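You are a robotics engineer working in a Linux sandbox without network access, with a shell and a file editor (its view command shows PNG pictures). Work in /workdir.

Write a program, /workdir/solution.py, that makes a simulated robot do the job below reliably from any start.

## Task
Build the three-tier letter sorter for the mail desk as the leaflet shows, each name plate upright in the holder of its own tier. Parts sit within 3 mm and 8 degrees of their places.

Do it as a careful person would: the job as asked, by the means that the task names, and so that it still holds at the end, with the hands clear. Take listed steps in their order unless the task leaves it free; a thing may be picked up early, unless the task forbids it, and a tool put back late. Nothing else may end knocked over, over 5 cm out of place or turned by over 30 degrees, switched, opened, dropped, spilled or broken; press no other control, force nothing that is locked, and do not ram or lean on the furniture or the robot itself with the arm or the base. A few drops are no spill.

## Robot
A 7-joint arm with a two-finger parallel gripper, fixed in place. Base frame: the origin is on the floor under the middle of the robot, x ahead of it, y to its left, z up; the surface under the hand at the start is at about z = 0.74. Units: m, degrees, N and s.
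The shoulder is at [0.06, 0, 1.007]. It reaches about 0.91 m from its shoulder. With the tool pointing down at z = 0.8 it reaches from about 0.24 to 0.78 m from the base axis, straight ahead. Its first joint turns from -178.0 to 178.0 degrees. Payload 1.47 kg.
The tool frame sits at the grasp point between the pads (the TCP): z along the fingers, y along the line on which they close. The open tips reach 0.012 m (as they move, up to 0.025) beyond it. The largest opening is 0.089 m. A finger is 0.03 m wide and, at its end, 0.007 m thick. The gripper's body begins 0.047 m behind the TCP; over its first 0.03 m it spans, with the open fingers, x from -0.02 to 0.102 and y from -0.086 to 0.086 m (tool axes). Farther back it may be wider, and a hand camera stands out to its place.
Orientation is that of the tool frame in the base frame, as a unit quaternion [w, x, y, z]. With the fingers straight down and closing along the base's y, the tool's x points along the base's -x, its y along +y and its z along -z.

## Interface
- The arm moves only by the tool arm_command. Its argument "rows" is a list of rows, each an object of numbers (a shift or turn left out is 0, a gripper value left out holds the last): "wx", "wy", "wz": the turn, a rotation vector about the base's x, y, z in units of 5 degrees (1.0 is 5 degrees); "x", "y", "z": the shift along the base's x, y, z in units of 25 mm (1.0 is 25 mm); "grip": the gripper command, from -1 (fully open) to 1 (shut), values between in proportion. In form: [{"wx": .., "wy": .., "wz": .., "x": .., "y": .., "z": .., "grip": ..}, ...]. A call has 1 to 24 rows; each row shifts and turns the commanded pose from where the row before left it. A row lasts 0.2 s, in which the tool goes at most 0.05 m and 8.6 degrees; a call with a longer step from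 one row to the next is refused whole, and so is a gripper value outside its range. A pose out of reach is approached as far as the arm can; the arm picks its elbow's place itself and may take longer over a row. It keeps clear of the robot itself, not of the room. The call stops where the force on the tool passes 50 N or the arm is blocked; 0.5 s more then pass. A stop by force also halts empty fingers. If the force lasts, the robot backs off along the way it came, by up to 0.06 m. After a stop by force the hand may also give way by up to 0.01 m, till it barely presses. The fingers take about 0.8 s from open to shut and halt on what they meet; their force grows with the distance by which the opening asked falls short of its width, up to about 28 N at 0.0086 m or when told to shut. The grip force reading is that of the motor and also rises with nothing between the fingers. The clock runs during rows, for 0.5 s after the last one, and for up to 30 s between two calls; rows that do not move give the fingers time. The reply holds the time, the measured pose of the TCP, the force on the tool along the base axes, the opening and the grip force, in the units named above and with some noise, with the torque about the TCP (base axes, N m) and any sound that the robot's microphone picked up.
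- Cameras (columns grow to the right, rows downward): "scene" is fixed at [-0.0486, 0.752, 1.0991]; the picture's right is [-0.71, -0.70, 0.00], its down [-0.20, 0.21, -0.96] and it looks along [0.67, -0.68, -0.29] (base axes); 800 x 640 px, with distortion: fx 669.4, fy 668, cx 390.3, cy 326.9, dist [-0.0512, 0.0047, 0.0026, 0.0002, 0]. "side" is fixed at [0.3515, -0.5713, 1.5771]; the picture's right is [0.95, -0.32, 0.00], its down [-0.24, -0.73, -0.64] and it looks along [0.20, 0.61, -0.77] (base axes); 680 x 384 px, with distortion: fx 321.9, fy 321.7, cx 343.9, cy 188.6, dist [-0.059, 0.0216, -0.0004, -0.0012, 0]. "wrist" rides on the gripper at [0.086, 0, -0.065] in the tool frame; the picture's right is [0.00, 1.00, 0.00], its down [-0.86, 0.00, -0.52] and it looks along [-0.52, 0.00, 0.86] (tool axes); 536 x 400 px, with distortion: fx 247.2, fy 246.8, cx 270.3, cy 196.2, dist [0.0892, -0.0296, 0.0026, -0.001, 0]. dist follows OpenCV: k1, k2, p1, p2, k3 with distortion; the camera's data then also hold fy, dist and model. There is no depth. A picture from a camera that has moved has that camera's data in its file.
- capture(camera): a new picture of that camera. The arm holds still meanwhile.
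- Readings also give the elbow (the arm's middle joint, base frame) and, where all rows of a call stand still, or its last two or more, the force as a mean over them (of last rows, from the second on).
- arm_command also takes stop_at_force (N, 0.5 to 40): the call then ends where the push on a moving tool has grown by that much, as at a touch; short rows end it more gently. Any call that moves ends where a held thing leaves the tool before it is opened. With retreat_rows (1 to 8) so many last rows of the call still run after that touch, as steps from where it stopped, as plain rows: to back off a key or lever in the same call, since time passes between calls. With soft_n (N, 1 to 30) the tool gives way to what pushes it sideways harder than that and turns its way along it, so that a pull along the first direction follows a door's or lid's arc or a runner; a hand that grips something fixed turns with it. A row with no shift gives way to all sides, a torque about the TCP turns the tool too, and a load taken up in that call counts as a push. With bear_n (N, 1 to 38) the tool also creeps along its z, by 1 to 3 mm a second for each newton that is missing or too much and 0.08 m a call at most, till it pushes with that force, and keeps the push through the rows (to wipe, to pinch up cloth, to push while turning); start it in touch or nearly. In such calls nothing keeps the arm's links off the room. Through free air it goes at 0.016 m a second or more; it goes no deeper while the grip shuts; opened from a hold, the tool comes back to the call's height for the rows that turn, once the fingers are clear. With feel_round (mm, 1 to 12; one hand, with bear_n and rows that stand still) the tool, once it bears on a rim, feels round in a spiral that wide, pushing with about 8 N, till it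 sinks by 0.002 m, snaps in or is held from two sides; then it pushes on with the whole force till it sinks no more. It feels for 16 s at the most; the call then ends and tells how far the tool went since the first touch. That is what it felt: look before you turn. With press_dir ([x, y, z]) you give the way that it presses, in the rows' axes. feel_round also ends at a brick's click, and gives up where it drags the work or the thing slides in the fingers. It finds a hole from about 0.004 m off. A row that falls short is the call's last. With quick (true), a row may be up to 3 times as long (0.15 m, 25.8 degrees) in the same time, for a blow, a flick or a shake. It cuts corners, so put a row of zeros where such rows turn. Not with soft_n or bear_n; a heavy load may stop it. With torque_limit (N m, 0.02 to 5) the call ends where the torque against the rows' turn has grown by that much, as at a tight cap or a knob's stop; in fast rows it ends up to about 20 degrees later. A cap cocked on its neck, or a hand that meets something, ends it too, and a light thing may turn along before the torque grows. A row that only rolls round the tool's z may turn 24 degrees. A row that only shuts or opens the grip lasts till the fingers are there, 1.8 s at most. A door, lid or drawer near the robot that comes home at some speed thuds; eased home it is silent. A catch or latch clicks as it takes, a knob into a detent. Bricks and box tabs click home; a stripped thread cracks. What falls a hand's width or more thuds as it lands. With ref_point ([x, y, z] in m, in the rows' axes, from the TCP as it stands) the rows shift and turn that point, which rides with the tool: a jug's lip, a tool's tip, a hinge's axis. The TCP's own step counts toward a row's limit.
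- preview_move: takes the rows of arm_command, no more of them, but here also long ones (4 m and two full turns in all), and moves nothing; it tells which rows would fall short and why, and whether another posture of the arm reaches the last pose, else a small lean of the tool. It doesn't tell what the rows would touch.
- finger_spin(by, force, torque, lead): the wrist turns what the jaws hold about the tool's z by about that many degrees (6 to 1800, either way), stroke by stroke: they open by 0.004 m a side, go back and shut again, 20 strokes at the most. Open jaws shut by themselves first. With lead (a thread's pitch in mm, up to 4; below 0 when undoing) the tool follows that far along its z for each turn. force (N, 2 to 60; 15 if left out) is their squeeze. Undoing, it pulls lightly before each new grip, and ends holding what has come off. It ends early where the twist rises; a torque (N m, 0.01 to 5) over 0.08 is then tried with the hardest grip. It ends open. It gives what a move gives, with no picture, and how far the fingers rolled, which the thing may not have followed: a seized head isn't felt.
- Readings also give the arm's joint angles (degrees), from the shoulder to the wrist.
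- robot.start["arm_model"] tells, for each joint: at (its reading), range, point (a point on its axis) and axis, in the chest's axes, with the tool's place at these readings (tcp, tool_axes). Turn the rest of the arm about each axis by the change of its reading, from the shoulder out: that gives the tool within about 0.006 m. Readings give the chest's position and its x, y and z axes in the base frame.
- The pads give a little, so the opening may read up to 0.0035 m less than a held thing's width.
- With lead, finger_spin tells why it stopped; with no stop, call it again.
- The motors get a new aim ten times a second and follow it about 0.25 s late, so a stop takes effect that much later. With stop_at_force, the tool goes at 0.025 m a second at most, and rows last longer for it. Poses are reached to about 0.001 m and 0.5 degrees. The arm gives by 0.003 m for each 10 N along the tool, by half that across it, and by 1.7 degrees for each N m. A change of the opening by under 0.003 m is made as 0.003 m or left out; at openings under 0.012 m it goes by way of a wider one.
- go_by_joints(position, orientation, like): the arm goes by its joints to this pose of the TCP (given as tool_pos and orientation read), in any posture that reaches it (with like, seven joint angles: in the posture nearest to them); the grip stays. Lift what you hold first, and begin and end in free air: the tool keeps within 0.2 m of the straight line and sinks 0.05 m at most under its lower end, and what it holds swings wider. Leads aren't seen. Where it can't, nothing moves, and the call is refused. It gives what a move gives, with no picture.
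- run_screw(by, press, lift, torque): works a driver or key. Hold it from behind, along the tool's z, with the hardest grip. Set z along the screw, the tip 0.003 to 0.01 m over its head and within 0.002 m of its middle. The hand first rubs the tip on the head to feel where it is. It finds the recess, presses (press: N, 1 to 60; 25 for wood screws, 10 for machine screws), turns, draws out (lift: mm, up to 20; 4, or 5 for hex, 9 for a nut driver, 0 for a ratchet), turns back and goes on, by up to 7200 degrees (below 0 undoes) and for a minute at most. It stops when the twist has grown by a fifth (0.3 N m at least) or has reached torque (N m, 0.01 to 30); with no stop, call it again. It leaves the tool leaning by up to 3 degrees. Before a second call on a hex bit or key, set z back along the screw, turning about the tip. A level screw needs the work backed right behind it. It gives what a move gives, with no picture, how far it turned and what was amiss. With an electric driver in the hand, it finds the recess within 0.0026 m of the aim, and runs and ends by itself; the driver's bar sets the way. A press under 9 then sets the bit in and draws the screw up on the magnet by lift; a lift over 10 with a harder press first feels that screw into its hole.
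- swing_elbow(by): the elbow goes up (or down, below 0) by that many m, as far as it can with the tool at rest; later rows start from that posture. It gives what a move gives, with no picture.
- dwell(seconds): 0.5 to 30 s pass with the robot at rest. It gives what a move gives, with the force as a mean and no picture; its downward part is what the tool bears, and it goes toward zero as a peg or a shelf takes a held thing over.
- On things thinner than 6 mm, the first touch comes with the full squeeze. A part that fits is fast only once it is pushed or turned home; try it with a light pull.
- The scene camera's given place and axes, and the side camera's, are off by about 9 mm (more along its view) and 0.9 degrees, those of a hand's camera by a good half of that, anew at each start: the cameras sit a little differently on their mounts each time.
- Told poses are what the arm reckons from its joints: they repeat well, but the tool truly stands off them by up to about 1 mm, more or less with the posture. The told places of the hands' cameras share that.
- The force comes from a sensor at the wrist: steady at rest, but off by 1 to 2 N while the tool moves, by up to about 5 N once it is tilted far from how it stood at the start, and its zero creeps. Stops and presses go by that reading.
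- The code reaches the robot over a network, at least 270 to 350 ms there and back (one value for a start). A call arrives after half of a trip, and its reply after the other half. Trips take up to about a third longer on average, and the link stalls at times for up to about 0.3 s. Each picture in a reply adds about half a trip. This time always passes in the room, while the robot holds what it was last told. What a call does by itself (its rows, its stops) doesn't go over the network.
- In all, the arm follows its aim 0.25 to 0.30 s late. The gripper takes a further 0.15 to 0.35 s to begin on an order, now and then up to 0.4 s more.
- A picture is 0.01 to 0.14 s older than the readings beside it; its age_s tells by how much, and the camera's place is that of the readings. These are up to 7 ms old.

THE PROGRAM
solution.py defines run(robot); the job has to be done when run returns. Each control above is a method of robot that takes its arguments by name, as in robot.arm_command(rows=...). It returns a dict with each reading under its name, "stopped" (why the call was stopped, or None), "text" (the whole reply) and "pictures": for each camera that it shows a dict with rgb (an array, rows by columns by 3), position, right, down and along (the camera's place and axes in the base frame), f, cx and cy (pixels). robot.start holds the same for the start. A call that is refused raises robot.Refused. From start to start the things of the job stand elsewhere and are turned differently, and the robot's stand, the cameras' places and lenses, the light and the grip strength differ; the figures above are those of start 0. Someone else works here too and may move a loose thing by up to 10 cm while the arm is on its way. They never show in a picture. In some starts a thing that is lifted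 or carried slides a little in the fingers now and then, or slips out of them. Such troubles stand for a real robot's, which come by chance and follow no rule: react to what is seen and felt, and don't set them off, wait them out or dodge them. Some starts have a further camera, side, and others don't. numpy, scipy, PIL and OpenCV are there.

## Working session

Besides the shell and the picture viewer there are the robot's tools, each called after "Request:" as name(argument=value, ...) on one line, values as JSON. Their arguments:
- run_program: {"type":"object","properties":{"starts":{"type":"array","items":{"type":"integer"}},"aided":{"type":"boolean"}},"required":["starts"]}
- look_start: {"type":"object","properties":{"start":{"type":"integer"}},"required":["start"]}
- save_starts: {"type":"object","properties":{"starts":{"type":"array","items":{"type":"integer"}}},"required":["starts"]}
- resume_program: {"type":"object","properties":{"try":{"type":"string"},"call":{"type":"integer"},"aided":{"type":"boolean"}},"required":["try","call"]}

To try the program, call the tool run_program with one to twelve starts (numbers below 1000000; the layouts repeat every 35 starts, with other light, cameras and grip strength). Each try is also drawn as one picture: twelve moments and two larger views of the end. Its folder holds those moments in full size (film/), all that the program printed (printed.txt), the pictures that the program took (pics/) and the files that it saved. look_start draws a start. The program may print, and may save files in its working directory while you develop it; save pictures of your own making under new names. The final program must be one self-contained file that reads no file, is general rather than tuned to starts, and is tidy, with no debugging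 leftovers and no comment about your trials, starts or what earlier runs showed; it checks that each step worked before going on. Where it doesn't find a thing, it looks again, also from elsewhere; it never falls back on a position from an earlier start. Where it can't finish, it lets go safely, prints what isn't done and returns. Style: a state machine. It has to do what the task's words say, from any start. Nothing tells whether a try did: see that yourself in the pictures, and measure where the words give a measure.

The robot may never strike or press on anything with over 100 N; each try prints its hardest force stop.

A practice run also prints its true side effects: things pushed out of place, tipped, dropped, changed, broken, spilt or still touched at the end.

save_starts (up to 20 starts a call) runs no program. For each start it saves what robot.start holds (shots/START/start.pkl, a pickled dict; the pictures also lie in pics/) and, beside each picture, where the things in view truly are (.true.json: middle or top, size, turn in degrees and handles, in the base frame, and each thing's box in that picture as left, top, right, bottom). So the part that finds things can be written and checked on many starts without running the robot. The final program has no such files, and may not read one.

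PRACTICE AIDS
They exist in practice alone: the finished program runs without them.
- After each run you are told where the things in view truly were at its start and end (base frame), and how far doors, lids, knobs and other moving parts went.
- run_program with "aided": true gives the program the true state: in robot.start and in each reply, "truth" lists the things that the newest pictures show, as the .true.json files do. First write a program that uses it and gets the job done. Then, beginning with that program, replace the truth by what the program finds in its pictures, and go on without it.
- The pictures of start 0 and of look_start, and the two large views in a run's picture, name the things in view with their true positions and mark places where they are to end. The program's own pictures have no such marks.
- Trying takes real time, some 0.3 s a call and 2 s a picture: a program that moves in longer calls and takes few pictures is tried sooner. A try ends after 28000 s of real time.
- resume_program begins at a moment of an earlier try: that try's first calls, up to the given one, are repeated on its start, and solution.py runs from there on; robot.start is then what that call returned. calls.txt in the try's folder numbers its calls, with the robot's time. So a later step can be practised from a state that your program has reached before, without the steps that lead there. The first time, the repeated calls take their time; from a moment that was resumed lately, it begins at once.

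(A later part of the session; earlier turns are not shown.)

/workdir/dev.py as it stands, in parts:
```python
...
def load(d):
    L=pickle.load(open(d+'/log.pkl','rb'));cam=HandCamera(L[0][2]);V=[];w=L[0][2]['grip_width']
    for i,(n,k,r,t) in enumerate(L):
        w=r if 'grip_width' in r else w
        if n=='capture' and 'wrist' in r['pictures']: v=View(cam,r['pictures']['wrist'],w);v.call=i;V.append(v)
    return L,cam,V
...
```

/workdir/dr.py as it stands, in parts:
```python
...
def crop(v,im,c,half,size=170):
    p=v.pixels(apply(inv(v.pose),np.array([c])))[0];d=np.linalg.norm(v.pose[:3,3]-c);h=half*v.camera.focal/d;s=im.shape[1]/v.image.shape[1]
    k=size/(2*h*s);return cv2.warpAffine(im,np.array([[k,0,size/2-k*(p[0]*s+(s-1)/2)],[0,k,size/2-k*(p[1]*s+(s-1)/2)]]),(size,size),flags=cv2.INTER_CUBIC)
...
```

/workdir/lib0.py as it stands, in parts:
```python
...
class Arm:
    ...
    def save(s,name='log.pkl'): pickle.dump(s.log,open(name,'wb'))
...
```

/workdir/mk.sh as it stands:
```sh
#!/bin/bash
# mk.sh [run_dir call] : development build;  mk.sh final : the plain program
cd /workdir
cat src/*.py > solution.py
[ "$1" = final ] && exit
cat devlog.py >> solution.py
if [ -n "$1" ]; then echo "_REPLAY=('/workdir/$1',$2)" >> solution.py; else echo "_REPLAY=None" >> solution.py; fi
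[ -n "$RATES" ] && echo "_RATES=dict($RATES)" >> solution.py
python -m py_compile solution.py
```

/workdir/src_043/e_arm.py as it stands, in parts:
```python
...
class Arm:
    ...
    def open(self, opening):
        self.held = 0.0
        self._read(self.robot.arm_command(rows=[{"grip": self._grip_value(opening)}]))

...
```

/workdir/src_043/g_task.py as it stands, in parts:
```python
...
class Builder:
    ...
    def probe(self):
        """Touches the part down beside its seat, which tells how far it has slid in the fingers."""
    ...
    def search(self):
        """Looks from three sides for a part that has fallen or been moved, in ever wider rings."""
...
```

```bash
cd /workdir && grep -n '!!' runs/045_start217/trace.txt; awk '/blue tier onto/ && !s {s=1} s' runs/045_start217/trace.txt | cut -c1-200 | head -150
```

```text
50:!! the red plate has slipped out of the fingers
224:!! the black tier is not where it was
316:!! the blue tier has slipped out of the fingers
349:!! the black tier is not where it was
470:!! the blue tier has slipped out of the fingers
CHOOSE blue tier onto the black tier [after call 116]
INSPECT blue tier onto the black tier [after call 116]
  #117 arm_c 17 t 319.3 [531.  398.3 832.5] F [-0.4, 0.2, 0.1] w 25.7 j3 9.3 
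  #118 capture
    refit n=182 s=0.81 d [ 0.4 -0.3 -0.2 -0.1  0.  -0. ] at [531.1 313.8 747.9] 0.1
GRASP blue tier onto the black tier [after call 118]
    grip blue tier ready True w 0.003 cost 0 1 lean 0 part [531.1 313.8 747.9] [0. 0. 1.]
  #119 arm_c 9 t 322.9 [531.3 398.2 783.1] F [-0.6, 0.1, -0.3] w 25.7 j3 8.5 
  #120 arm_c 1 t 324.6 [530.9 398.6 783.4] F [-1.0, 0.1, -0.1] w 2.8 j3 8.6 
  #121 arm_c 4 t 326.3 [531.1 398.2 808.3] F [-0.4, 0.2, -3.0] w 2.8 j3 9.0 
AIM blue tier onto the black tier [after call 121]
  #122 arm_c 24 t 332.1 [490.3 100.5 893.7] F [1.1, 6.9, -1.0] w 13.6 j3 1.1 
  #123 arm_c 4 t 333.9 [488.4  87.5 898.3] F [-0.5, 11.9, 3.4] w 13.6 j3 0.2 
  #124 arm_c 14 t 337.6 [ 487.4   80.2 1125.4] F [-0.2, 0.5, -3.0] w 3.1 j3 0.7 
  #125 go_by 0 t 338.8 [ 486.9   79.5 1130. ] F [-0.2, 0.4, -3.1] w 3.1 j3 0.2 
  #126 arm_c 13 t 342.4 [486.4  80.3 892.8] F [-0.3, 0.1, -2.8] w 3.1 j3 0.8 
  #127 capture
    measure_hold n=103 s=0.74 d [-0.   0.5 14.7  2.1 -1.3  0.1] at [488.9  -3.7 840.2] 2.2
    refit n=250 s=0.14 d [ 6.1  3.  -0.2 -0.  -0.  -1.9] at [492.7  78.5 739.8] 0.0
!! the black tier is not where it was
SEARCH blue tier onto the black tier [after call 127]
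  #128 arm_c 24 t 349.3 [480.7  38.3 971.3] F [-0.2, 0.3, -3.2] w 3.1 j3 7.9 
  #129 arm_c 1 t 350.5 [480.8  38.3 970.6] F [-0.2, 0.5, -3.2] w 3.1 j3 7.9 
  #130 capture
  #131 arm_c 24 t 357.1 [522.6  81.8 970.4] F [-0.1, 0.2, -3.1] w 3.1 j3 -1.6 
  #132 arm_c 2 t 358.5 [522.5  81.8 970.5] F [-0.3, 0.2, -3.2] w 3.1 j3 -1.6 
  #133 capture
  #134 arm_c 24 t 365.0 [466.4 108.3 970.7] F [-0.6, 0.8, -3.1] w 3.1 j3 -11.9 
  #135 arm_c 2 t 366.4 [466.6 108.1 970.7] F [-0.3, 0.5, -3.1] w 3.1 j3 -11.9 
  #136 capture
    found None
  #137 arm_c 24 t 384.9 [513.4  30.1 956.9] F [-0.4, 0.3, -3.0] w 3.1 j3 -5.6 
  #138 arm_c 16 t 389.0 [539.3 -13.8 949.6] F [-0.3, 0.3, -2.8] w 3.1 j3 -9.3 
  #139 capture
  #140 arm_c 24 t 395.6 [ 575.2  126.2 1044.3] F [-0.5, 0.7, -3.2] w 3.1 j3 4.1 
  #141 arm_c 6 t 397.7 [574.9 127.  948.6] F [-0.7, 0.3, -3.0] w 3.1 j3 0.6 
  #142 capture
  #143 arm_c 20 t 403.4 [504.6 176.1 949.6] F [-0.7, 0.2, -2.8] w 3.1 j3 7.5 
  #144 capture
    found None
  #145 arm_c 24 t 423.6 [565.1  88.8 971. ] F [-0.7, 0.5, -3.1] w 3.1 j3 -0.9 
  #146 arm_c 16 t 427.7 [598.8  39.7 970.5] F [-0.4, 0.7, -2.7] w 3.1 j3 -7.2 
  #147 capture
  #148 arm_c 24 t 434.5 [ 642.7   81.5 1049.6] F [-0.6, 0.7, -3.1] w 3.1 j3 4.5 
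  #149 arm_c 5 t 436.6 [642.   81.1 971.2] F [-0.6, 0.7, -3.0] w 3.1 j3 4.4 
  #150 capture
  #151 arm_c 24 t 443.0 [ 594.3  105.5 1087.6] F [-0.7, 0.2, -2.9] w 3.1 j3 13.8 
  #152 arm_c 9 t 445.7 [589.2 107.3 970.7] F [-0.9, 0.6, -2.4] w 3.1 j3 14.7 
  #153 capture
    found None
  #154 arm_c 24 t 465.0 [ 572.2  122.4 1043.2] F [-0.7, 0.6, -3.5] w 3.1 j3 12.6 
  #155 arm_c 24 t 470.8 [549.8 139.4 970.5] F [-0.4, 0.4, -3.1] w 3.1 j3 13.3 
  #156 arm_c 6 t 473.0 [547.  142.2 970.5] F [-0.6, 0.5, -2.9] w 3.1 j3 12.4 
  #157 capture
  #158 arm_c 24 t 479.5 [ 581.7  191.6 1018.5] F [0.0, 0.0, -2.9] w 3.1 j3 19.0 
  #159 arm_c 6 t 481.6 [582.3 192.4 970.4] F [-0.6, 0.5, -2.6] w 3.1 j3 18.9 
  #160 capture
  #161 arm_c 24 t 488.1 [ 527.8  206.2 1004.9] F [-0.3, 0.4, -2.9] w 3.1 j3 22.7 
  #162 arm_c 5 t 490.1 [522.6 207.6 970.1] F [-0.3, 0.6, -3.1] w 3.1 j3 23.4 
  #163 capture
    found None
  #164 arm_c 24 t 509.6 [472.3 170.6 970.8] F [-0.1, 0.5, -3.0] w 3.1 j3 29.3 
  #165 arm_c 22 t 515.0 [430.5 140.5 971.1] F [-0.4, 0.4, -2.9] w 3.1 j3 53.0 
  #166 capture
  #167 arm_c 24 t 521.6 [461.1 196.  970.7] F [-0.4, 0.3, -3.0] w 3.1 j3 28.5 
  #168 arm_c 2 t 522.9 [461.  195.9 970.7] F [-0.4, 0.2, -2.9] w 3.1 j3 28.5 
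  #169 capture
  #170 arm_c 24 t 529.6 [399.4 204.4 970.7] F [-0.1, 0.2, -2.8] w 3.1 j3 11.2 
  #171 arm_c 2 t 530.9 [399.1 204.2 970.7] F [-0.1, 0.3, -2.7] w 3.1 j3 11.1 
  #172 capture
    found None
  #173 arm_c 24 t 549.5 [378.9 112.4 970.6] F [-0.7, 0.1, -2.6] w 3.1 j3 30.6 
  #174 arm_c 22 t 554.8 [361.7  36.9 971. ] F [-0.3, 0.5, -2.8] w 3.1 j3 31.1 
  #175 capture
  #176 arm_c 24 t 561.4 [403.   85.1 971. ] F [-0.6, 0.4, -2.7] w 3.1 j3 3.7 
  #177 arm_c 2 t 562.8 [402.9  85.2 971.2] F [-0.4, 0.5, -2.7] w 3.1 j3 3.7 
  #178 capture
  #179 arm_c 24 t 569.3 [346.3 106.8 970.6] F [-0.3, 0.4, -2.7] w 3.1 j3 -23.1 
  #180 arm_c 2 t 570.6 [346.2 106.8 970.7] F [-0.4, 0.4, -2.8] w 3.1 j3 -23.0 
  #181 capture
    found None
  #182 arm_c 24 t 589.0 [382.9  15.5 970.8] F [-0.3, 0.3, -3.0] w 3.1 j3 6.6 
  #183 arm_c 22 t 594.3 [413.5 -61.3 971.2] F [-0.2, 0.5, -2.4] w 3.1 j3 31.1 
  #184 capture
  #185 arm_c 24 t 600.9 [464.2 -30.3 970.7] F [-0.1, 0.1, -2.9] w 3.1 j3 6.6 
  #186 arm_c 2 t 602.3 [464.2 -29.8 970.6] F [-0.4, 0.4, -3.0] w 3.1 j3 6.7 
  #187 capture
  #188 arm_c 24 t 608.8 [415.8   6.6 970.3] F [0.0, 0.4, -2.7] w 3.1 j3 -15.8 
  #189 arm_c 2 t 610.0 [415.7   6.6 970.2] F [0.0, 0.3, -2.6] w 3.1 j3 -15.7 
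  #190 capture
    found None
  #191 arm_c 24 t 628.4 [480.1 -32.3 970.3] F [-0.2, 0.1, -2.5] w 3.1 j3 7.8 
  #192 arm_c 22 t 633.8 [533.1 -64.8 970.6] F [-0.4, 0.6, -2.6] w 3.1 j3 18.2 
  #193 capture
  #194 arm_c 24 t 640.5 [583.9 -29.  971. ] F [-0.1, 0.4, -2.8] w 3.7 j3 18.0 
  #195 arm_c 2 t 641.8 [583.9 -28.7 971.1] F [-0.2, 0.0, -2.8] w 3.7 j3 18.1 
  #196 capture
  #197 arm_c 24 t 648.2 [ 535.4    6.8 1013.6] F [0.2, 1.0, -3.2] w 3.7 j3 15.3 
  #198 arm_c 4 t 649.9 [534.9   5.9 969.8] F [-0.2, 0.4, -2.5] w 3.7 j3 15.2 
  #199 capture
    found None
  #200 arm_c 24 t 668.8 [ 615.3  -16.2 1022.1] F [-0.7, 0.3, -2.8] w 3.7 j3 11.5 
  #201 arm_c 24 t 674.6 [700.  -39.1 986.1] F [-0.4, 0.5, -2.9] w 4.0 j3 -3.6 
  #202 capture
  #203 arm_c 24 t 681.6 [ 701.4   73.7 1050.5] F [-0.5, 0.4, -2.9] w 4.3 j3 12.2 
  #204 arm_c 5 t 683.6 [701.4  73.8 972.4] F [-1.4, 0.4, -2.7] w 3.1 j3 14.7 
  #205 capture
  #206 arm_c 24 t 690.0 [ 686.6  145.3 1075.1] F [-0.4, 0.4, -0.2] w 0.0 j3 24.6 stopped in row 24: the held thing left the tool; the commanded pose is
LOST blue tier onto the black tier [after call 206]
  #207 arm_c 1 t 691.9 [ 686.5  145.2 1075.1] F [-0.5, 0.5, -0.2] w 26.0 j3 24.6 
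  #208 arm_c 4 t 693.0 [ 686.   145.2 1080.1] F [-0.7, 0.4, -0.6] w 26.0 j3 23.2 
!! the blue tier has slipped out of the fingers
SEARCH blue tier onto the black tier [after call 208]
  #209 arm_c 24 t 695.5 [ 686.3  141.3 1083.9] F [-0.4, 0.6, -0.1] w 88.3 j3 21.3 
  #210 arm_c 9 t 698.5 [ 528.7  106.6 1128.7] F [-0.4, 0.2, -0.3] w 88.3 j3 27.1 
  #211 go_by 0 t 703.2 [ 538.2   43.1 1129.6] F [-0.3, 0.5, -0.3] w 88.3 j3 17.9 
  #212 arm_c 10 t 705.3 [ 643.2   52.3 1164.6] F [-0.3, 0.6, -0.5] w 88.3 j3 16.6 
  #213 capture
  #214 arm_c 23 t 707.4 [ 641.8   53.4 1164.9] F [-0.3, 0.5, -0.6] w 88.3 j3 16.0 
  #215 arm_c 7 t 710.0 [ 538.2   44.5 1129.3] F [-0.5, 0.7, -0.6] w 88.3 j3 25.8 
  #216 go_by 0 t 713.2 [ 528.6  104.6 1129.9] F [-0.4, 0.4, -0.4] w 88.3 j3 28.9 
  #217 arm_c 10 t 716.4 [ 688.2  139.6 1208.7] F [-0.6, 0.2, -0.5] w 88.3 j3 27.9 
  #218 capture
  #219 arm_c 23 t 719.7 [ 693.3  162.2 1205.3] F [-0.8, 0.6, -0.4] w 88.3 j3 23.1 
  #220 arm_c 9 t 722.6 [ 524.6  119.1 1130. ] F [-0.6, 0.4, -0.1] w 88.3 j3 19.5 
  #221 go_by 0 t 725.3 [ 511.1  163.3 1129.8] F [-0.5, 0.5, -0.3] w 88.3 j3 22.6 
  #222 arm_c 10 t 727.3 [ 610.2  199.1 1165. ] F [-0.3, 0.9, -0.4] w 88.3 j3 20.4 
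  #223 capture
    found ('[655.1  98.4 746.8]', '[ 0. -0.  1.]', 97)
INSPECT blue tier onto the black tier [after call 223]
  #224 arm_c 12 t 744.0 [571.2  88.9 831.8] F [-0.4, 0.2, -0.3] w 26.0 j3 15.4 
  #225 capture
    refit n=180 s=0.55 d [ 0.2 -0.8 -0.1  0.  -0.1 -0.1] at [655.8  98.6 746.7] 96.6
GRASP blue tier onto the black tier [after call 225]
    grip blue tier ready True w 0.003 cost 0 33 lean 0 part [655.8  98.6 746.7] [ 0. -0.  1.]
  #226 arm_c 9 t 747.6 [571.6  89.3 780.9] F [-0.2, 0.2, -0.2] w 26.0 j3 14.0 
  #227 arm_c 1 t 749.1 [571.4  89.2 780.8] F [-0.4, 0.0, 0.1] w 2.8 j3 14.1 
  #228 arm_c 4 t 751.0 [571.9  88.4 806.4] F [0.0, 0.4, -2.8] w 2.8 j3 14.9 
AIM blue tier onto the black tier [after call 228]
  #229 arm_c 24 t 756.8 [522.   84.5 952.6] F [-0.3, 0.4, -2.6] w 2.8 j3 15.1 
  #230 arm_c 13 t 760.4 [486.5  81.7 892. ] F [-0.1, 0.2, -2.6] w 2.8 j3 14.7 
  #231 capture
    measure_hold n=97 s=0.71 d [0.3 0.6 2.5 0.8 1.7 0.1] at [490.8  -3.2 855. ] 2.2
    refit n=249 s=0.16 d [ 5.4  4.4 -0.2 -0.1 -0.1 -2.5] at [492.   79.9 739.8] -0.5
!! the black tier is not where it was
SEARCH blue tier onto the black tier [after call 231]
  #232 arm_c 24 t 767.2 [480.6  37.2 970.1] F [-0.3, 0.2, -2.9] w 2.8 j3 20.5 
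  #233 arm_c 1 t 768.5 [480.5  37.2 970. ] F [-0.4, 0.4, -3.0] w 2.8 j3 20.5 
  #234 capture
  #235 arm_c 24 t 774.9 [523.8  81.  969.2] F [-0.4, 0.3, -2.9] w 2.8 j3 9.2 
```

View /workdir/runs/045_start217/film.png

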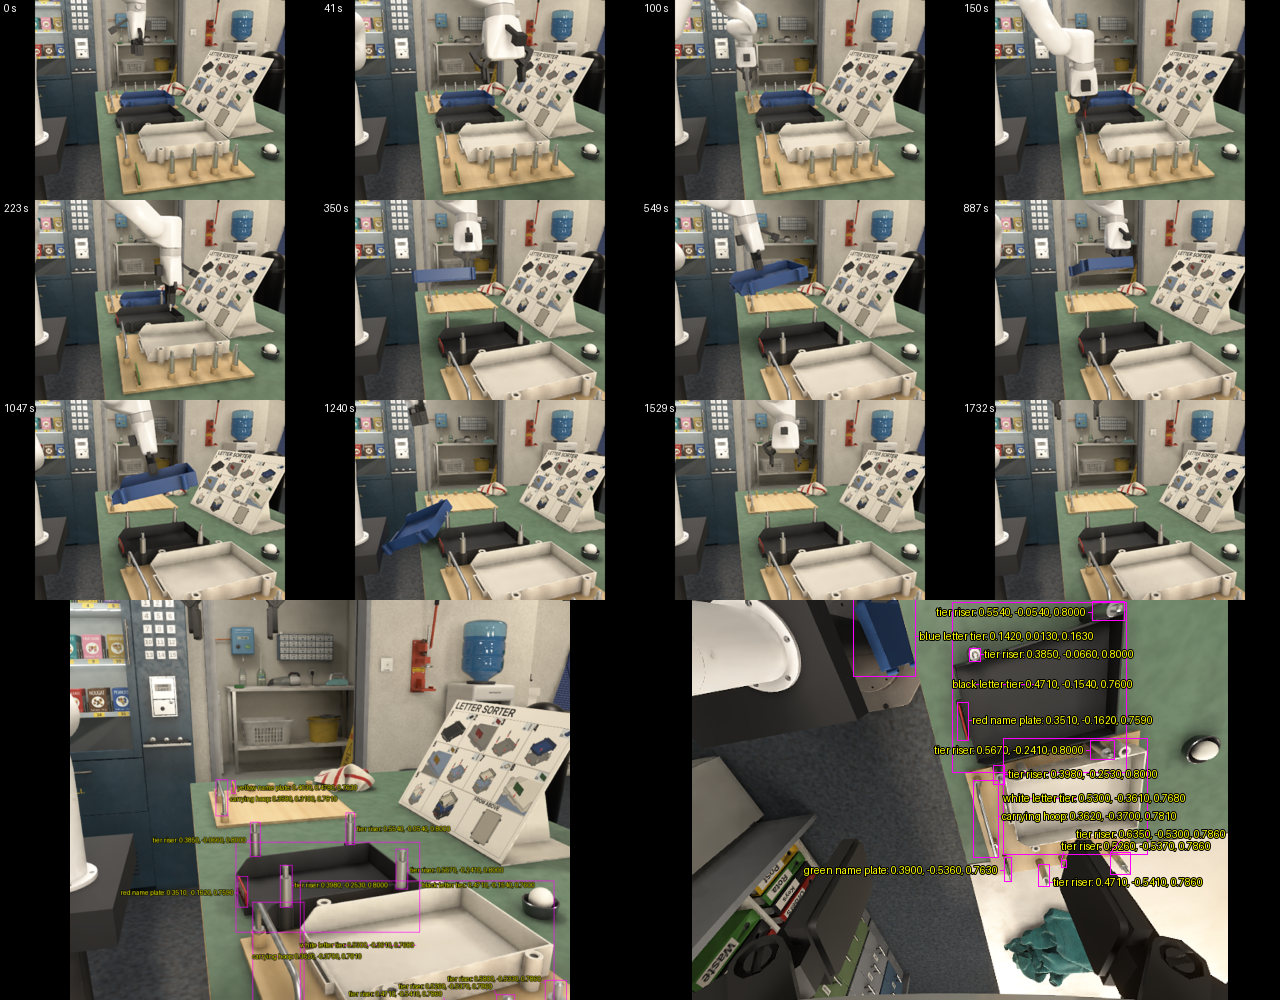

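```bash
cd /workdir && cat > solution.py <<'EOF'
import pickle
def run(robot):
    s = robot.start
    print({k: v for k, v in s.items() if k in ('t','tool_pos','orientation','ft_force','wrist_torque','grip_width','stopped')})
    out = []
    for cam in ('wrist', 'scene'):
        r = robot.capture(camera=cam); out.append(r)
        for t in r.get('truth', []):
            if 'riser' in str(t) or 'blue' in str(t): print(cam, t)
    pickle.dump((s, out), open('probe.pkl', 'wb'))
EOF
grep -h measure_hold runs/*/trace.txt | python -c "
import sys,re,numpy as np
rows=[]
for l in sys.stdin:
    m=re.search(r'n=(\d+) s=([\d.]+) d \[(.*?)\]',l)
    if m: rows.append([float(m[1]),float(m[2])]+[float(x) for x in m[3].split()])
a=np.array(rows);print(len(a))
big=a[np.linalg.norm(a[:,2:5],axis=1)>3.5]
np.set_printoptions(suppress=True,linewidth=150,precision=1)
print(len(big));print(np.sort(np.linalg.norm(big[:,2:5],axis=1)))"
```

```text
1210
23
[ 3.7  3.9  4.   4.1  4.5  4.7  5.   5.   5.2  5.3  5.9  6.   6.7  6.7  7.1  8.   8.1  8.7  8.8  8.9  9.2 12.9 14.7]
```

Request:
resume_program(try="044_start217", call=227, aided=true)

```text
start 217: the program ran to its end; ended at 603 s after 2 calls; force stops 0; side effects: sorter riser7 is still touched; picture: runs/046_start217/film.png
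truly, at the start (base frame, m): black letter tier middle [0.483, 0.075, 0.76], turned -88.0 degrees; blue letter tier middle [0.527, 0.314, 0.768], turned -90.0 degrees; tier riser middle [0.455, 0.488, 0.786], turned -90.0 degrees; tier riser middle [0.51, 0.488, 0.786], turned -90.0 degrees; tier riser middle [0.565, 0.488, 0.786], turned -90.0 degrees; tier riser middle [0.62, 0.488, 0.786], turned -90.0 degrees; carrying hoop middle [0.358, 0.31, 0.781], turned 0.0 degrees; red name plate middle [0.358, 0.478, 0.763], turned -90.0 degrees; yellow name plate middle [0.403, 0.478, 0.763], turned -90.0 degrees; white letter tier middle [0.529, -0.17, 0.768], turned -93.0 degrees; tier riser middle [0.448, -0.341, 0.786], turned -93.0 degrees; tier riser middle [0.503, -0.343, 0.786], turned -93.0 degrees; tier riser middle [0.558, -0.346, 0.786], turned -93.0 degrees; tier riser middle [0.613, -0.349, 0.786], turned -93.0 degrees; carrying hoop middle [0.36, -0.158, 0.781], turned -3.0 degrees; green name plate middle [0.369, -0.327, 0.763], turned -93.0 degrees
truly, at the end (base frame, m): black letter tier middle [0.483, 0.074, 0.76], turned -88.0 degrees; blue letter tier middle [0.485, 0.076, 0.84], turned -88.0 degrees; tier riser middle [0.57, 0.172, 0.8], turned -89.0 degrees; tier riser middle [0.577, -0.016, 0.8], turned -121.0 degrees; tier riser middle [0.4, 0.166, 0.8], turned -58.0 degrees; tier riser middle [0.407, -0.022, 0.8], turned -178.0 degrees; carrying hoop middle [0.358, 0.31, 0.781], turned 0.0 degrees; red name plate middle [0.363, 0.07, 0.759], turned -88.0 degrees; yellow name plate middle [0.365, 0.071, 0.839], turned -88.0 degrees; white letter tier middle [0.528, -0.17, 0.768], turned -93.0 degrees; tier riser middle [0.572, 0.173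, 0.88], turned -31.0 degrees; tier riser middle [0.578, -0.015, 0.88], turned -60.0 degrees; tier riser middle [0.402, 0.167, 0.88], turned -31.0 degrees; tier riser middle [0.401, -0.021, 0.882], turned -62.0 degrees; carrying hoop middle [0.36, -0.158, 0.781], turned -3.0 degrees; green name plate middle [0.368, -0.326, 0.763], turned -93.0 degrees
 {'name': 'tier riser', 'centre': [0.57, 0.172, 0.8], 'size': [0.015, 0.015, 0.072], 'yaw': -89.0, 'tilt': 2, 'foot_top_z': [0.764, 0.836]}
wrist {'name': 'tier riser', 'centre': [0.577, -0.016, 0.8], 'size': [0.015, 0.015, 0.072], 'yaw': -121.0, 'tilt': 2, 'foot_top_z': [0.764, 0.836]}
wrist {'name': 'tier riser', 'centre': [0.4, 0.166, 0.8], 'size': [0.015, 0.015, 0.072], 'yaw': -58.0, 'tilt': 2, 'foot_top_z': [0.764, 0.836]}
wrist {'name': 'tier riser', 'centre': [0.407, -0.022, 0.8], 'size': [0.015, 0.015, 0.072], 'yaw': -178.0, 'tilt': 2, 'foot_top_z': [0.764, 0.836]}
wrist {'name': 'tier riser', 'centre': [0.572, 0.173, 0.88], 'size': [0.015, 0.015, 0.072], 'yaw': -31.0, 'tilt': 0, 'foot_top_z': [0.844, 0.916]}
wrist {'name': 'tier riser', 'centre': [0.578, -0.015, 0.88], 'size': [0.015, 0.015, 0.072], 'yaw': -60.0, 'tilt': 0, 'foot_top_z': [0.844, 0.916]}
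wrist {'name': 'tier riser', 'centre': [0.402, 0.167, 0.88], 'size': [0.015, 0.015, 0.072], 'yaw': -31.0, 'tilt': 0, 'foot_top_z': [0.844, 0.916]}
wrist {'name': 'tier riser', 'centre': [0.401, -0.021, 0.882], 'size': [0.015, 0.015, 0.072], 'yaw': -62.0, 'tilt': 164, 'foot_top_z': [0.844, 0.919]}
scene {'name': 'blue letter tier', 'centre': [0.485, 0.076, 0.84], 'size': [0.207, 0.25, 0.04], 'yaw': -88.0, 'tilt': 0, 'foot_top_z': [0.82, 0.86]}
scene {'name': 'tier riser', 'centre': [0.57, 0.172, 0.8], 'size': [0.015, 0.015, 0.072], 'yaw': -89.0, 'tilt': 2, 'foot_top_z': [0.764, 0.836]}
scene {'name': 'tier riser', 'centre': [0.577, -0.016, 0.8], 'size': [0.015, 0.015, 0.072], 'yaw': -121.0, 'tilt': 2, 'foot_top_z': [0.764, 0.836]}
scene {'name': 'tier riser', 'centre': [0.4, 0.166, 0.8], 'size': [0.015, 0.015, 0.072], 'yaw': -58.0, 'tilt': 2, 'foot_top_z': [0.764, 0.836]}
scene {'name': 'tier riser', 'centre': [0.407, -0.022, 0.8], 'size': [0.015, 0.015, 0.072], 'yaw': -178.0, 'tilt': 2, 'foot_top_z': [0.764, 0.836]}
scene {'name': 'tier riser', 'centre': [0.572, 0.173, 0.88], 'size': [0.015, 0.015, 0.072], 'yaw': -31.0, 'tilt': 0, 'foot_top_z': [0.844, 0.916]}
scene {'name': 'tier riser', 'centre': [0.578, -0.015, 0.88], 'size': [0.015, 0.015, 0.072], 'yaw': -60.0, 'tilt': 0, 'foot_top_z': [0.844, 0.916]}
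scene {'name': 'tier riser', 'centre': [0.402, 0.167, 0.88], 'size': [0.015, 0.015, 0.072], 'yaw': -31.0, 'tilt': 0, 'foot_top_z': [0.844, 0.916]}
scene {'name': 'tier riser', 'centre': [0.401, -0.021, 0.882], 'size': [0.015, 0.015, 0.072], 'yaw': -62.0, 'tilt': 164, 'foot_top_z': [0.844, 0.919]}
```

```bash
cd /workdir && head -c 600 runs/046_start217/printed.txt; ls runs/046_start217/pics; cat runs/044_start217/pics/259_wrist.json; python -c "
from PIL import Image
import glob,pickle
s,o=pickle.load(open('runs/046_start217/probe.pkl','rb'))
a=Image.open('runs/044_start217/pics/259_wrist.png').crop((170,100,370,350)).resize((600,750),Image.LANCZOS)
b=Image.fromarray(o[0]['pictures']['wrist']['rgb']).crop((170,100,370,350)).resize((600,750),Image.LANCZOS)
c=Image.fromarray(o[1]['pictures']['scene']['rgb']).crop((230,190,430,440)).resize((600,750),Image.LANCZOS)
W=Image.new('RGB',(1800,750));[W.paste(x,(600*i,0)) for i,x in enumerate((a,b,c))];W.save('/tmp/p217.png')"
```

```text
{'stopped': "stopped in row 10: the force on the tool changed by as much as was asked; the commanded pose now lies on the row's line, as far along as the tool got", 't': 601.4, 'tool_pos': [0.4242, -0.0323, 0.9008], 'orientation': [-0.079, 0.914, -0.227, -0.325], 'ft_force': [-1.4, -0.7, 0.8], 'wrist_torque': [-0.06, 0.05, 0.06], 'grip_width': 0.0149}
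wrist {'name': 'blue letter tier', 'centre': [0.485, 0.076, 0.84], 'size': [0.207, 0.25, 0.04], 'yaw': -88.0, 'tilt': 0, 'foot_top_z': [0.82, 0.86]}
wrist {'name': 'tier riser', 'centre': [0.57, 0.172, 0.8], 'size': [0.015, 0.015, 0.072], 'yaw': 272_wrist.json
272_wrist.png
273_scene.json
273_scene.png
{"position": [0.5202, -0.0813, 0.9329], "right": [-0.466, -0.8848, -0.0024], "down": [-0.3185, 0.1651, 0.9334], "along": [-0.8256, 0.4357, -0.3587], "f": 247.2, "cx": 270.3, "cy": 196.2, "fy": 246.8, "dist": [0.0892, -0.0296, 0.0026, -0.001, 0], "model": "radial", "age_s": 0.046}
```

View /tmp/p217.png

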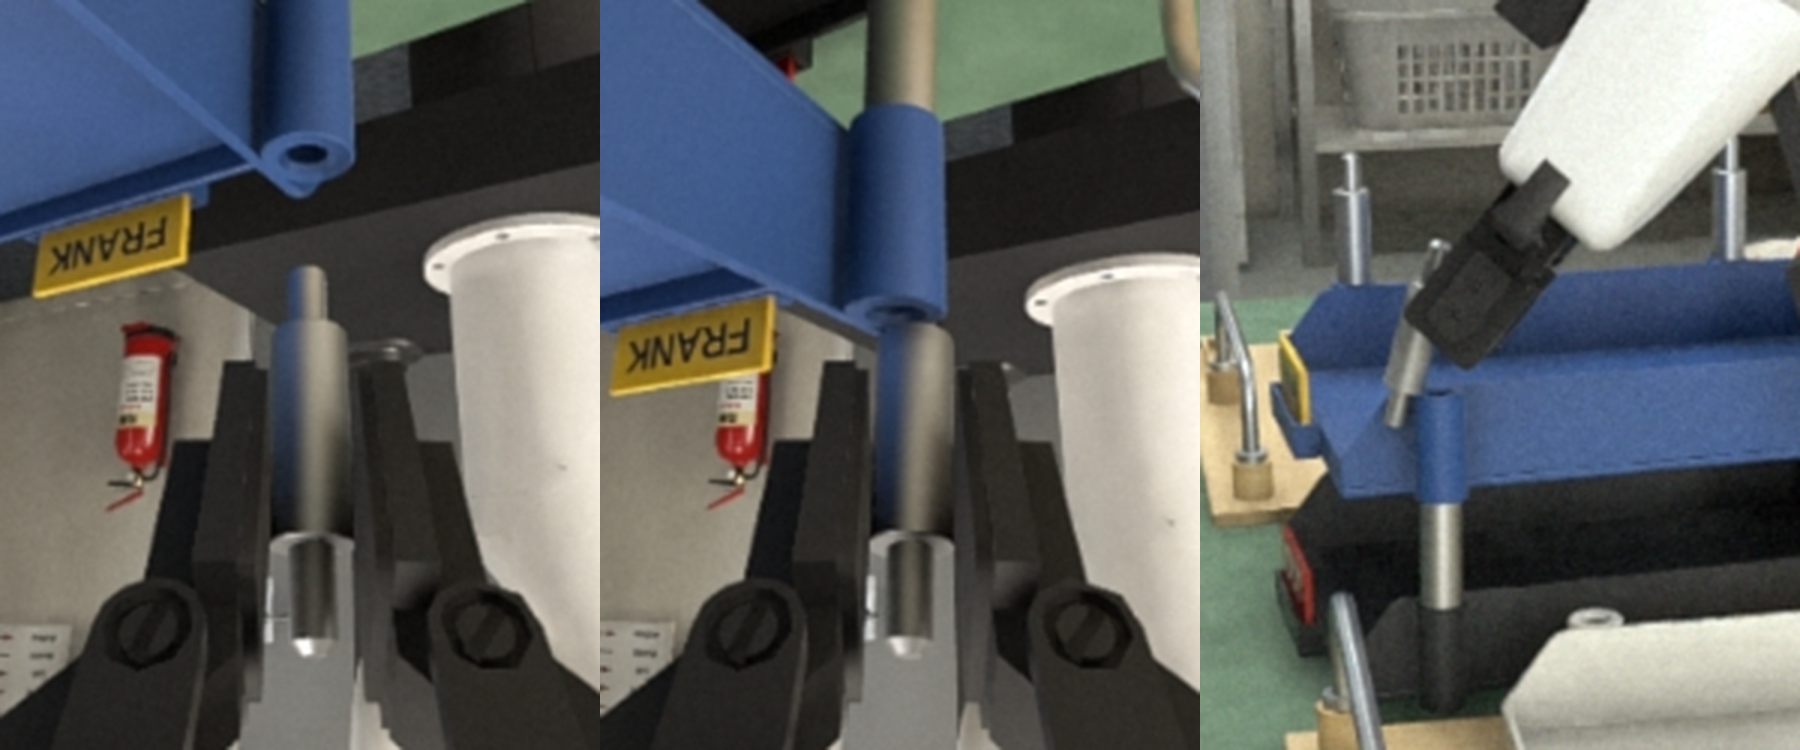

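```bash
cd /workdir && cat src/c_vision.py
```

```text
# ---------------------------------------------------------------- pictures

def told_pose(picture):
    left, _, right = np.linalg.svd(np.array([picture["right"], picture["down"], picture["along"]], float).T)
    pose = shift(*picture["position"])
    pose[:3, :3] = left @ right
    return pose


def tool_pose(reply):
    w, x, y, z = reply["orientation"]
    return twist(np.r_[reply["tool_pos"], Rotation.from_quat([x, y, z, w]).as_rotvec()])


def sample(image, pixels, method=cv2.INTER_LINEAR):
    """Values of an image at a two-dimensional array of pixel positions."""
    return cv2.remap(image, pixels.astype(np.float32), None, method, borderMode=cv2.BORDER_CONSTANT)


def thin_edges(image, valid):
    """Edges one pixel wide; the two channels hold strength times the doubled direction."""
    gx, gy = (cv2.Sobel(image, cv2.CV_32F, *order, scale=1 / 8) for order in ((1, 0), (0, 1)))
    cos2, sin2 = (gx * gx - gy * gy).sum(2), (2 * gx * gy).sum(2)
    power = np.hypot(cos2, sin2) + 1e-6
    angle = 0.5 * np.arctan2(sin2, cos2)
    here = np.dstack(np.meshgrid(np.arange(image.shape[1]), np.arange(image.shape[0])))
    across = np.dstack([np.cos(angle), np.sin(angle)])
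    crest = (power >= sample(power, here + across)) & (power >= sample(power, here - across))
    return (np.dstack([cos2, sin2]) * (crest * valid / (power + 25))[..., None]).astype(np.float32)


def widen(edges, blur):
    return cv2.GaussianBlur(edges, (0, 0), blur) * np.float32(blur * np.sqrt(2 * np.pi))


def doubled(directions):
    x, y = directions[..., 0], directions[..., 1]
    return np.stack([x * x - y * y, 2 * x * y], -1)


class HandCamera:
    """The wrist camera's lens, its told mount on the tool and the measured error of that."""

    def __init__(self, start):
        picture = start["pictures"]["wrist"]
        self.mount = inv(tool_pose(start)) @ told_pose(picture)
        self.error = np.eye(4)
        self.focal = float(picture["f"])
        self.centre = np.array([picture["cx"], picture["cy"]], float)
        height, width = picture["rgb"].shape[:2]
        lens = np.array([[self.focal, 0, self.centre[0]],
                         [0, picture.get("fy", self.focal), self.centre[1]], [0, 0, 1]])
        self.pinhole = lens.copy()
        self.pinhole[1, 1] = self.focal
        self.lookup, _ = cv2.initUndistortRectifyMap(
            lens, np.array(picture.get("dist", np.zeros(5)), float), None, self.pinhole, (width, height), cv2.CV_32FC2)
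        self.valid = ((self.lookup > 3) & (self.lookup < (width - 4, height - 4))).all(2).astype(np.float32)


class View:
    """One picture of the wrist camera, freed of distortion."""

    def __init__(self, camera, picture, readings):
        self.camera = camera
        self.tool = told_pose(picture) @ inv(camera.mount)
        self.tool[:3, 3] = readings["tool_pos"]
        self.fingers = hand_shape(readings["grip_width"], with_body=False)
        smooth = cv2.GaussianBlur(np.asarray(picture["rgb"], np.float32), (0, 0), 0.55)
        self.image = cv2.remap(smooth, camera.lookup, None, cv2.INTER_CUBIC, borderMode=cv2.BORDER_REPLICATE)
        self._edges = {}

    @property
    def pose(self):
        return self.tool @ self.camera.mount @ self.camera.error

    def edges(self, blur):
        if blur not in self._edges:
            self._edges[blur] = (widen(self.edges(0), blur) if blur
                                 else thin_edges(cv2.GaussianBlur(self.image, (0, 0), 0.5), self.camera.valid))
        return self._edges[blur]

    def strange_edges(self, known):
        """The thin edges that none of the known (shape, pose) things accounts for."""
        edges = self.edges(0)
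        expected = np.zeros_like(edges)
        for shape, pose in known:
            points, normals = self.outline(shape, pose)
            for pixel, normal in zip(self.pixels(apply(inv(self.pose) @ pose, points)), normals):
                ends = np.int32(pixel + 0.5 + np.outer((1, -1), normal[::-1] * (-1, 1)) * shape.step).tolist()
                cv2.line(expected, *ends, doubled(normal).tolist(), 3)
        return edges * ((edges * expected).sum(2) < 0.7 * np.linalg.norm(edges, axis=2))[..., None]

    def pixels(self, local):
        """Where points given in the camera's frame appear."""
        return local[..., :2] / np.maximum(local[..., 2:], 0.01) * self.camera.focal + self.camera.centre

    def shows(self, points, screens=()):
        """Which points are in the picture and hidden by neither the fingers nor the (shape, pose) screens."""
        local = apply(inv(self.pose), points)
        shown = local[:, 2] > 0.02
        if shown.any():
            shown &= sample(self.camera.valid, self.pixels(local)[None])[0] > 0.99
        for shape, pose in [(self.fingers, self.tool), *screens]:
            back = inv(pose)
            shown[shown] = ~shape.hides(apply(back, self.pose[:3, 3]), apply(back, points[shown]))
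        return shown

    def colours(self, points):
        return sample(self.image, self.pixels(apply(inv(self.pose), points))[None])[0]

    def outline(self, shape, pose, screens=()):
        """The visible edge points of a shape (in its own frame) and their normals in the picture."""
        points, tangents = shape.outline(apply(inv(pose), self.pose[:3, 3]))
        shown = self.shows(apply(pose, points), [(shape, pose), *screens])
        points, tangents, to_camera = points[shown], tangents[shown], inv(self.pose) @ pose
        along = unit(self.pixels(apply(to_camera, points + 1e-4 * tangents)) - self.pixels(apply(to_camera, points)))
        return points, along[:, ::-1] * (-1, 1)

    def nearest_edges(self, pixels, normals, reach):
        """Offset along each normal to the likeliest edge, and a weight from 0 to 1 for it."""
        steps = span(2 * reach + 1.5, 0.5)
        rays = pixels[:, None] + steps[:, None] * normals[:, None]
        sideways = normals[:, None, ::-1] * (-1.2, 1.2)
        profile = sum(sample(self.image, rays + k * sideways, cv2.INTER_CUBIC) for k in (-1, 0, 1)) / 3
        slope, steps = np.linalg.norm(profile[:, 2:] - profile[:, :-2], axis=2), steps[2:-2]
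        before, middle, after = slope[:, :-2], slope[:, 1:-1], slope[:, 2:]
        strength = np.where((middle > before) & (middle >= after), middle ** 2 / (middle ** 2 + 36), 0)
        best = np.arange(len(pixels)), (strength * np.exp(-0.5 * (steps / reach) ** 2)).argmax(1)
        bend = np.minimum(before[best] - 2 * middle[best] + after[best], -1e-6)
        return steps[best[1]] + np.clip(0.25 * (before[best] - after[best]) / bend, -0.5, 0.5), strength[best]

    def from_above(self, height, corner, size, cell):
        """The picture laid onto a level plane, and where that is covered."""
        plane = np.array([[cell, 0, corner[0]], [0, cell, corner[1]], [0, 0, height], [0, 0, 1]])
        warp = self.camera.pinhole @ inv(self.pose)[:3] @ plane
        flags = cv2.INTER_LINEAR | cv2.WARP_INVERSE_MAP
        image, valid = (cv2.warpPerspective(layer, warp, size, flags=flags)
                        for layer in (self.image, self.camera.valid))
        depth = warp[2, 0] * np.arange(size[0]) + warp[2, 1] * np.arange(size[1])[:, None] + warp[2, 2]
        return image, cv2.erode(valid * (depth > 0), np.ones((3, 3)))


# ---------------------------------------------------------------- fitting shapes to pictures

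class Match:
    """A shape's visible edge points in one view, each paired with an edge of the picture."""

    def __init__(self, view, shape, pose, screens, reach):
        self.view = view
        self.points, self.normals = view.outline(shape, pose, screens)
        self.targets, self.weights = np.zeros((0, 2)), np.zeros(0)
        if len(self.points):
            pixels = view.pixels(apply(inv(view.pose) @ pose, self.points))
            offsets, self.weights = view.nearest_edges(pixels, self.normals, reach)
            self.targets = pixels + offsets[:, None] * self.normals

    def equations(self, pose, frame, tolerance):
        """Misses in pixels, their robust weights, and their slopes against twists of `frame` and the camera."""
        to_camera = inv(self.view.pose) @ pose
        local = apply(to_camera, self.points)
        misses = ((self.view.pixels(local) - self.targets) * self.normals).sum(1)
        pull = np.c_[self.normals, -(self.normals * local[:, :2]).sum(1) / local[:, 2]]
        pull *= self.view.camera.focal / local[:, 2:]
        inner = pull @ (to_camera @ frame)[:3, :3]
        return (misses, self.weights / (1 + (misses / tolerance) ** 2),
                np.c_[inner, np.cross(apply(inv(frame), self.points), inner)], -np.c_[pull, np.cross(local, pull)])


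@dataclass
class Fit:
    pose: np.ndarray
    support: float
    count: int


def scan(views, shape, pose, twists, screens=(), blur=1.2, frame=np.eye(4)):
    """How well the pictures' edges agree with the shape after each twist of `frame` (0 to 1)."""
    moves = frame @ twist(twists) @ inv(frame)
    total, count = np.zeros(len(twists)), 0
    for view in views:
        points, normals = view.outline(shape, pose, screens)
        if len(points):
            poses = (inv(view.pose) @ pose @ moves).astype(np.float32)
            local = points.astype(np.float32) @ poses[:, :3, :3].transpose(0, 2, 1) + poses[:, None, :3, 3]
            total += np.clip((sample(view.edges(blur), view.pixels(local)) * doubled(normals)).sum(2), -0.2, 1).sum(1)
            count += len(points)
    return total / max(count, 0.4 * len(views) * (len(shape.points) + 2 * len(shape.rod_points)))


def fit(views, shape, expected, errors, screens=(), start=None, frame=np.eye(4), reaches=(2.5, 1.6, 1.1)):
    """Refines a pose by its edges.  `errors` tells how far it may stray from `expected`, in `frame`."""
    pose = expected if start is None else start
    for reach in reaches:
        matches = [Match(view, shape, pose, screens, reach) for view in views]
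        for _ in range(4):
            normal = np.diag(errors ** -2.0)
            right = normal @ untwist(inv(expected @ frame) @ pose @ frame)
            for match in matches:
                misses, weights, slopes, _ = match.equations(pose, frame, 0.45 * reach)
                normal = normal + 2 * (slopes.T * weights) @ slopes
                right = right + 2 * (slopes.T * weights) @ misses
            pose = pose @ frame @ twist(-np.linalg.solve(normal, right)) @ inv(frame)
    weights = np.concatenate([match.equations(pose, frame, 1.0)[1] for match in matches])
    return Fit(pose, weights.sum() / max(len(weights), 1), len(weights))


def locate(views, shape, guess, errors, twists, screens=(), blur=1.2, frame=np.eye(4)):
    """Refines a guess, or the best place of a scan round it where that fits clearly better."""
    best = twists[scan(views, shape, guess, twists, screens, blur, frame).argmax()]
    near, far = (fit(views, shape, start, errors, screens, frame=frame)
                 for start in (guess, guess @ frame @ twist(best) @ inv(frame)))
    return far if far.support > near.support + 0.04 else near


def calibrate(camera, sightings, poses):
    """Solves for the camera's mounting error and returns the trays' poses.

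    `sightings` holds (tray's colour, view, tray's pose in the camera's frame); `poses` the rough poses.
    """
    names = list(poses)
    errors = np.concatenate([spread(5, 5, 5, 1, 1, 1)] + [spread(50, 50, 1, 0.02, 0.02, 20)] * len(names))
    expected, poses = dict(poses), dict(poses)
    matches = [(name, Match(view, TRAY, view.pose @ seen, (), 1.1)) for name, view, seen in sightings]
    for tolerance in (20, 10, 5, 3, 2, 1.5, 1, 1):
        normal = np.diag(errors ** -2.0)
        right = normal @ np.concatenate([untwist(camera.error)]
                                        + [untwist(inv(expected[name]) @ poses[name]) for name in names])
        for name, match in matches:
            misses, weights, of_tray, of_camera = match.equations(poses[name], np.eye(4), tolerance)
            slopes = np.c_[of_camera, of_tray]
            at = np.r_[0:6, np.arange(6) + 6 * (1 + names.index(name))]
            normal[np.ix_(at, at)] += 0.2 * (slopes.T * weights) @ slopes
            right[at] += 0.2 * (slopes.T * weights) @ misses
        steps = twist(-np.linalg.solve(normal, right).reshape(-1, 6))
        camera.error = camera.error @ steps[0]
        poses = {name: poses[name] @ step for name, step in zip(names, steps[1:])}
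    return poses
```

```bash
cd /workdir && ./mk.sh final && cp solution.py /tmp/sol.py && cat > ds.py <<'EOF'
"""collects aim pictures (hold prior, camera error, truth) from logged runs"""
import gzip,pickle,glob,re,numpy as np,os,sys
from multiprocessing import Pool
def one(d):
    try:
        snaps=[pickle.loads(gzip.decompress(z)) for z in pickle.load(open(d+'/snaps.pkl','rb'))]
    except Exception: return []
    snaps=[S for S in snaps if S['state']=='grasp' and S['grip'] and S['grip']['ready']]
    if not snaps: return []
    log=pickle.load(open(d+'/log.pkl','rb')); tr=open(d+'/trace.txt').read().split('\n'); out=[]
    if 'pictures' not in log[0][2] or 'wrist' not in log[0][2]['pictures']: return []
    for S in snaps:
        i=next((i for i,l in enumerate(tr) if l.startswith('GRASP') and f"[after call {S['call']}]" in l),None)
        if i is None: continue
        for j in range(i+1,len(tr)):
            if tr[j].startswith(('LOST','SEARCH','GRASP')): break
            if 'measure_hold' in tr[j]:
                n=int(re.search(r'#(\d+)',tr[j-1])[1]); r=log[n][2]
                name=S['parts'][S['part']][0]
                out.append(dict(run=d,call=n,name=name,grip=S['grip'],error=S['error'],start={k:v for k,v in log[0][2].items() if k!='truth'},shot=r,readings={k:v for k,v in log[n-1][2].items() if k!='pictures'},line=tr[j],after=[l for l in tr[j:j+40] if l.startswith('!!')][:1]))
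                out[-1]['start']['pictures']={'wrist':log[0][2]['pictures']['wrist']}
                break
    return out
if __name__=='__main__':
    with Pool(6) as p: D=sum(p.map(one,sorted(os.path.dirname(f) for f in glob.glob('runs/*/snaps.pkl'))),[])
    pickle.dump(D,open('aims.pkl','wb'))
    import collections; print(collections.Counter((d['name'].split()[-1],d['grip']['grounded']) for d in D))
EOF
nproc; time python ds.py; for f in runs/*/trace.txt; do awk -v f=$f '/^AIM/{a=$2" "$3} /measure_hold/{print f, a, $0}' $f; done | python -c "
import sys,re,numpy as np
for l in sys.stdin:
    m=re.search(r'n=(\d+) s=([\d.]+) d \[(.*?)\]',l)
    d=np.array([float(x) for x in m[3].split()])
    if np.linalg.norm(d[:3])>3.5 or float(m[2])<0.5: print(l[5:].replace('/trace.txt','').replace('measure_hold','').split(' at ')[0])"
```

```text
2
Counter({('riser', True): 28, ('plate', True): 14, ('hoop', False): 14, ('tier', False): 13, ('plate', False): 8, ('riser', False): 2})
020_start106 riser onto      n=87 s=0.53 d [ 0.3 -0.5  9.2  0.1  0.3  0. ]
020_start111 white tier      n=94 s=0.81 d [ 0.1 -0.3  4.7 -0.6  0.4  0.1]
021_start99 yellow plate      n=71 s=0.25 d [ 0.1  0.1 -0.1  0.1  0.  -0. ]
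025_start120 riser onto      n=76 s=0.62 d [-1.   0.3  4.9  0.2  0.5  0. ]
025_start121 hoop onto      n=59 s=0.86 d [ 0.1 -0.4  4.   0.1 -0.1 -0. ]
025_start121 hoop onto      n=59 s=0.87 d [-0.   0.   3.9  0.1 -0.1 -0. ]
025_start124 riser onto      n=77 s=0.78 d [ 0.1 -0.   5.2 -0.2  0.2  0. ]
025_start124 riser onto      n=78 s=0.69 d [-0.   0.1  5.3  0.1  0.6  0. ]
025_start125 hoop onto      n=82 s=0.78 d [-0.5  1.   7.  -0.1  0.3 -0.3]
025_start125 hoop onto      n=81 s=0.76 d [-0.3 -0.2  8.  -0.6  0.6 -0. ]
026_start129 riser onto      n=79 s=0.65 d [ 0.1  0.1  4.1 -0.   0.7 -0. ]
026_start132 riser onto      n=75 s=0.60 d [-1.6 -0.2  8.7  0.   0.8  0. ]
026_start132 riser onto      n=81 s=0.71 d [-0.2 -0.3  8.7 -0.3  0.6  0. ]
031_start48 riser onto      n=77 s=0.77 d [ 0.  -0.1  8.1 -0.1  0.4 -0. ]
031_start48 riser onto      n=69 s=0.74 d [-1.  -0.1  4.9 -0.2  0.3 -0. ]
031_start70 riser onto      n=68 s=0.67 d [-4.7  0.3  7.6  0.  -0.8  0. ]
031_start70 riser onto      n=71 s=0.58 d [-6.6  0.  11.1  0.1 -0.4  0. ]
036_start153 blue tier      n=89 s=0.74 d [ 0.1 -0.1  3.7 -0.6 -0.  -0. ]
036_start153 white tier      n=91 s=0.77 d [-0.1  0.2  4.5  0.7  0.1 -0. ]
036_start156 riser onto      n=80 s=0.65 d [-0.   0.3  6.  -0.1  0.7  0. ]
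036_start157 white tier      n=81 s=0.75 d [ 0.3 -0.   6.7 -0.6 -2.5  0.1]
037_start168 riser onto      n=78 s=0.74 d [-0.2  0.2  6.7  0.2  0.5  0. ]
039_start141 white tier      n=85 s=0.75 d [ 0.1  0.1  5.9 -1.  -0.1  0. ]
045_start217 blue tier      n=103 s=0.74 d [-0.   0.5 14.7  2.1 -1.3  0.1]
real	0m3.840s
user	0m3.757s
sys	0m2.690s
```

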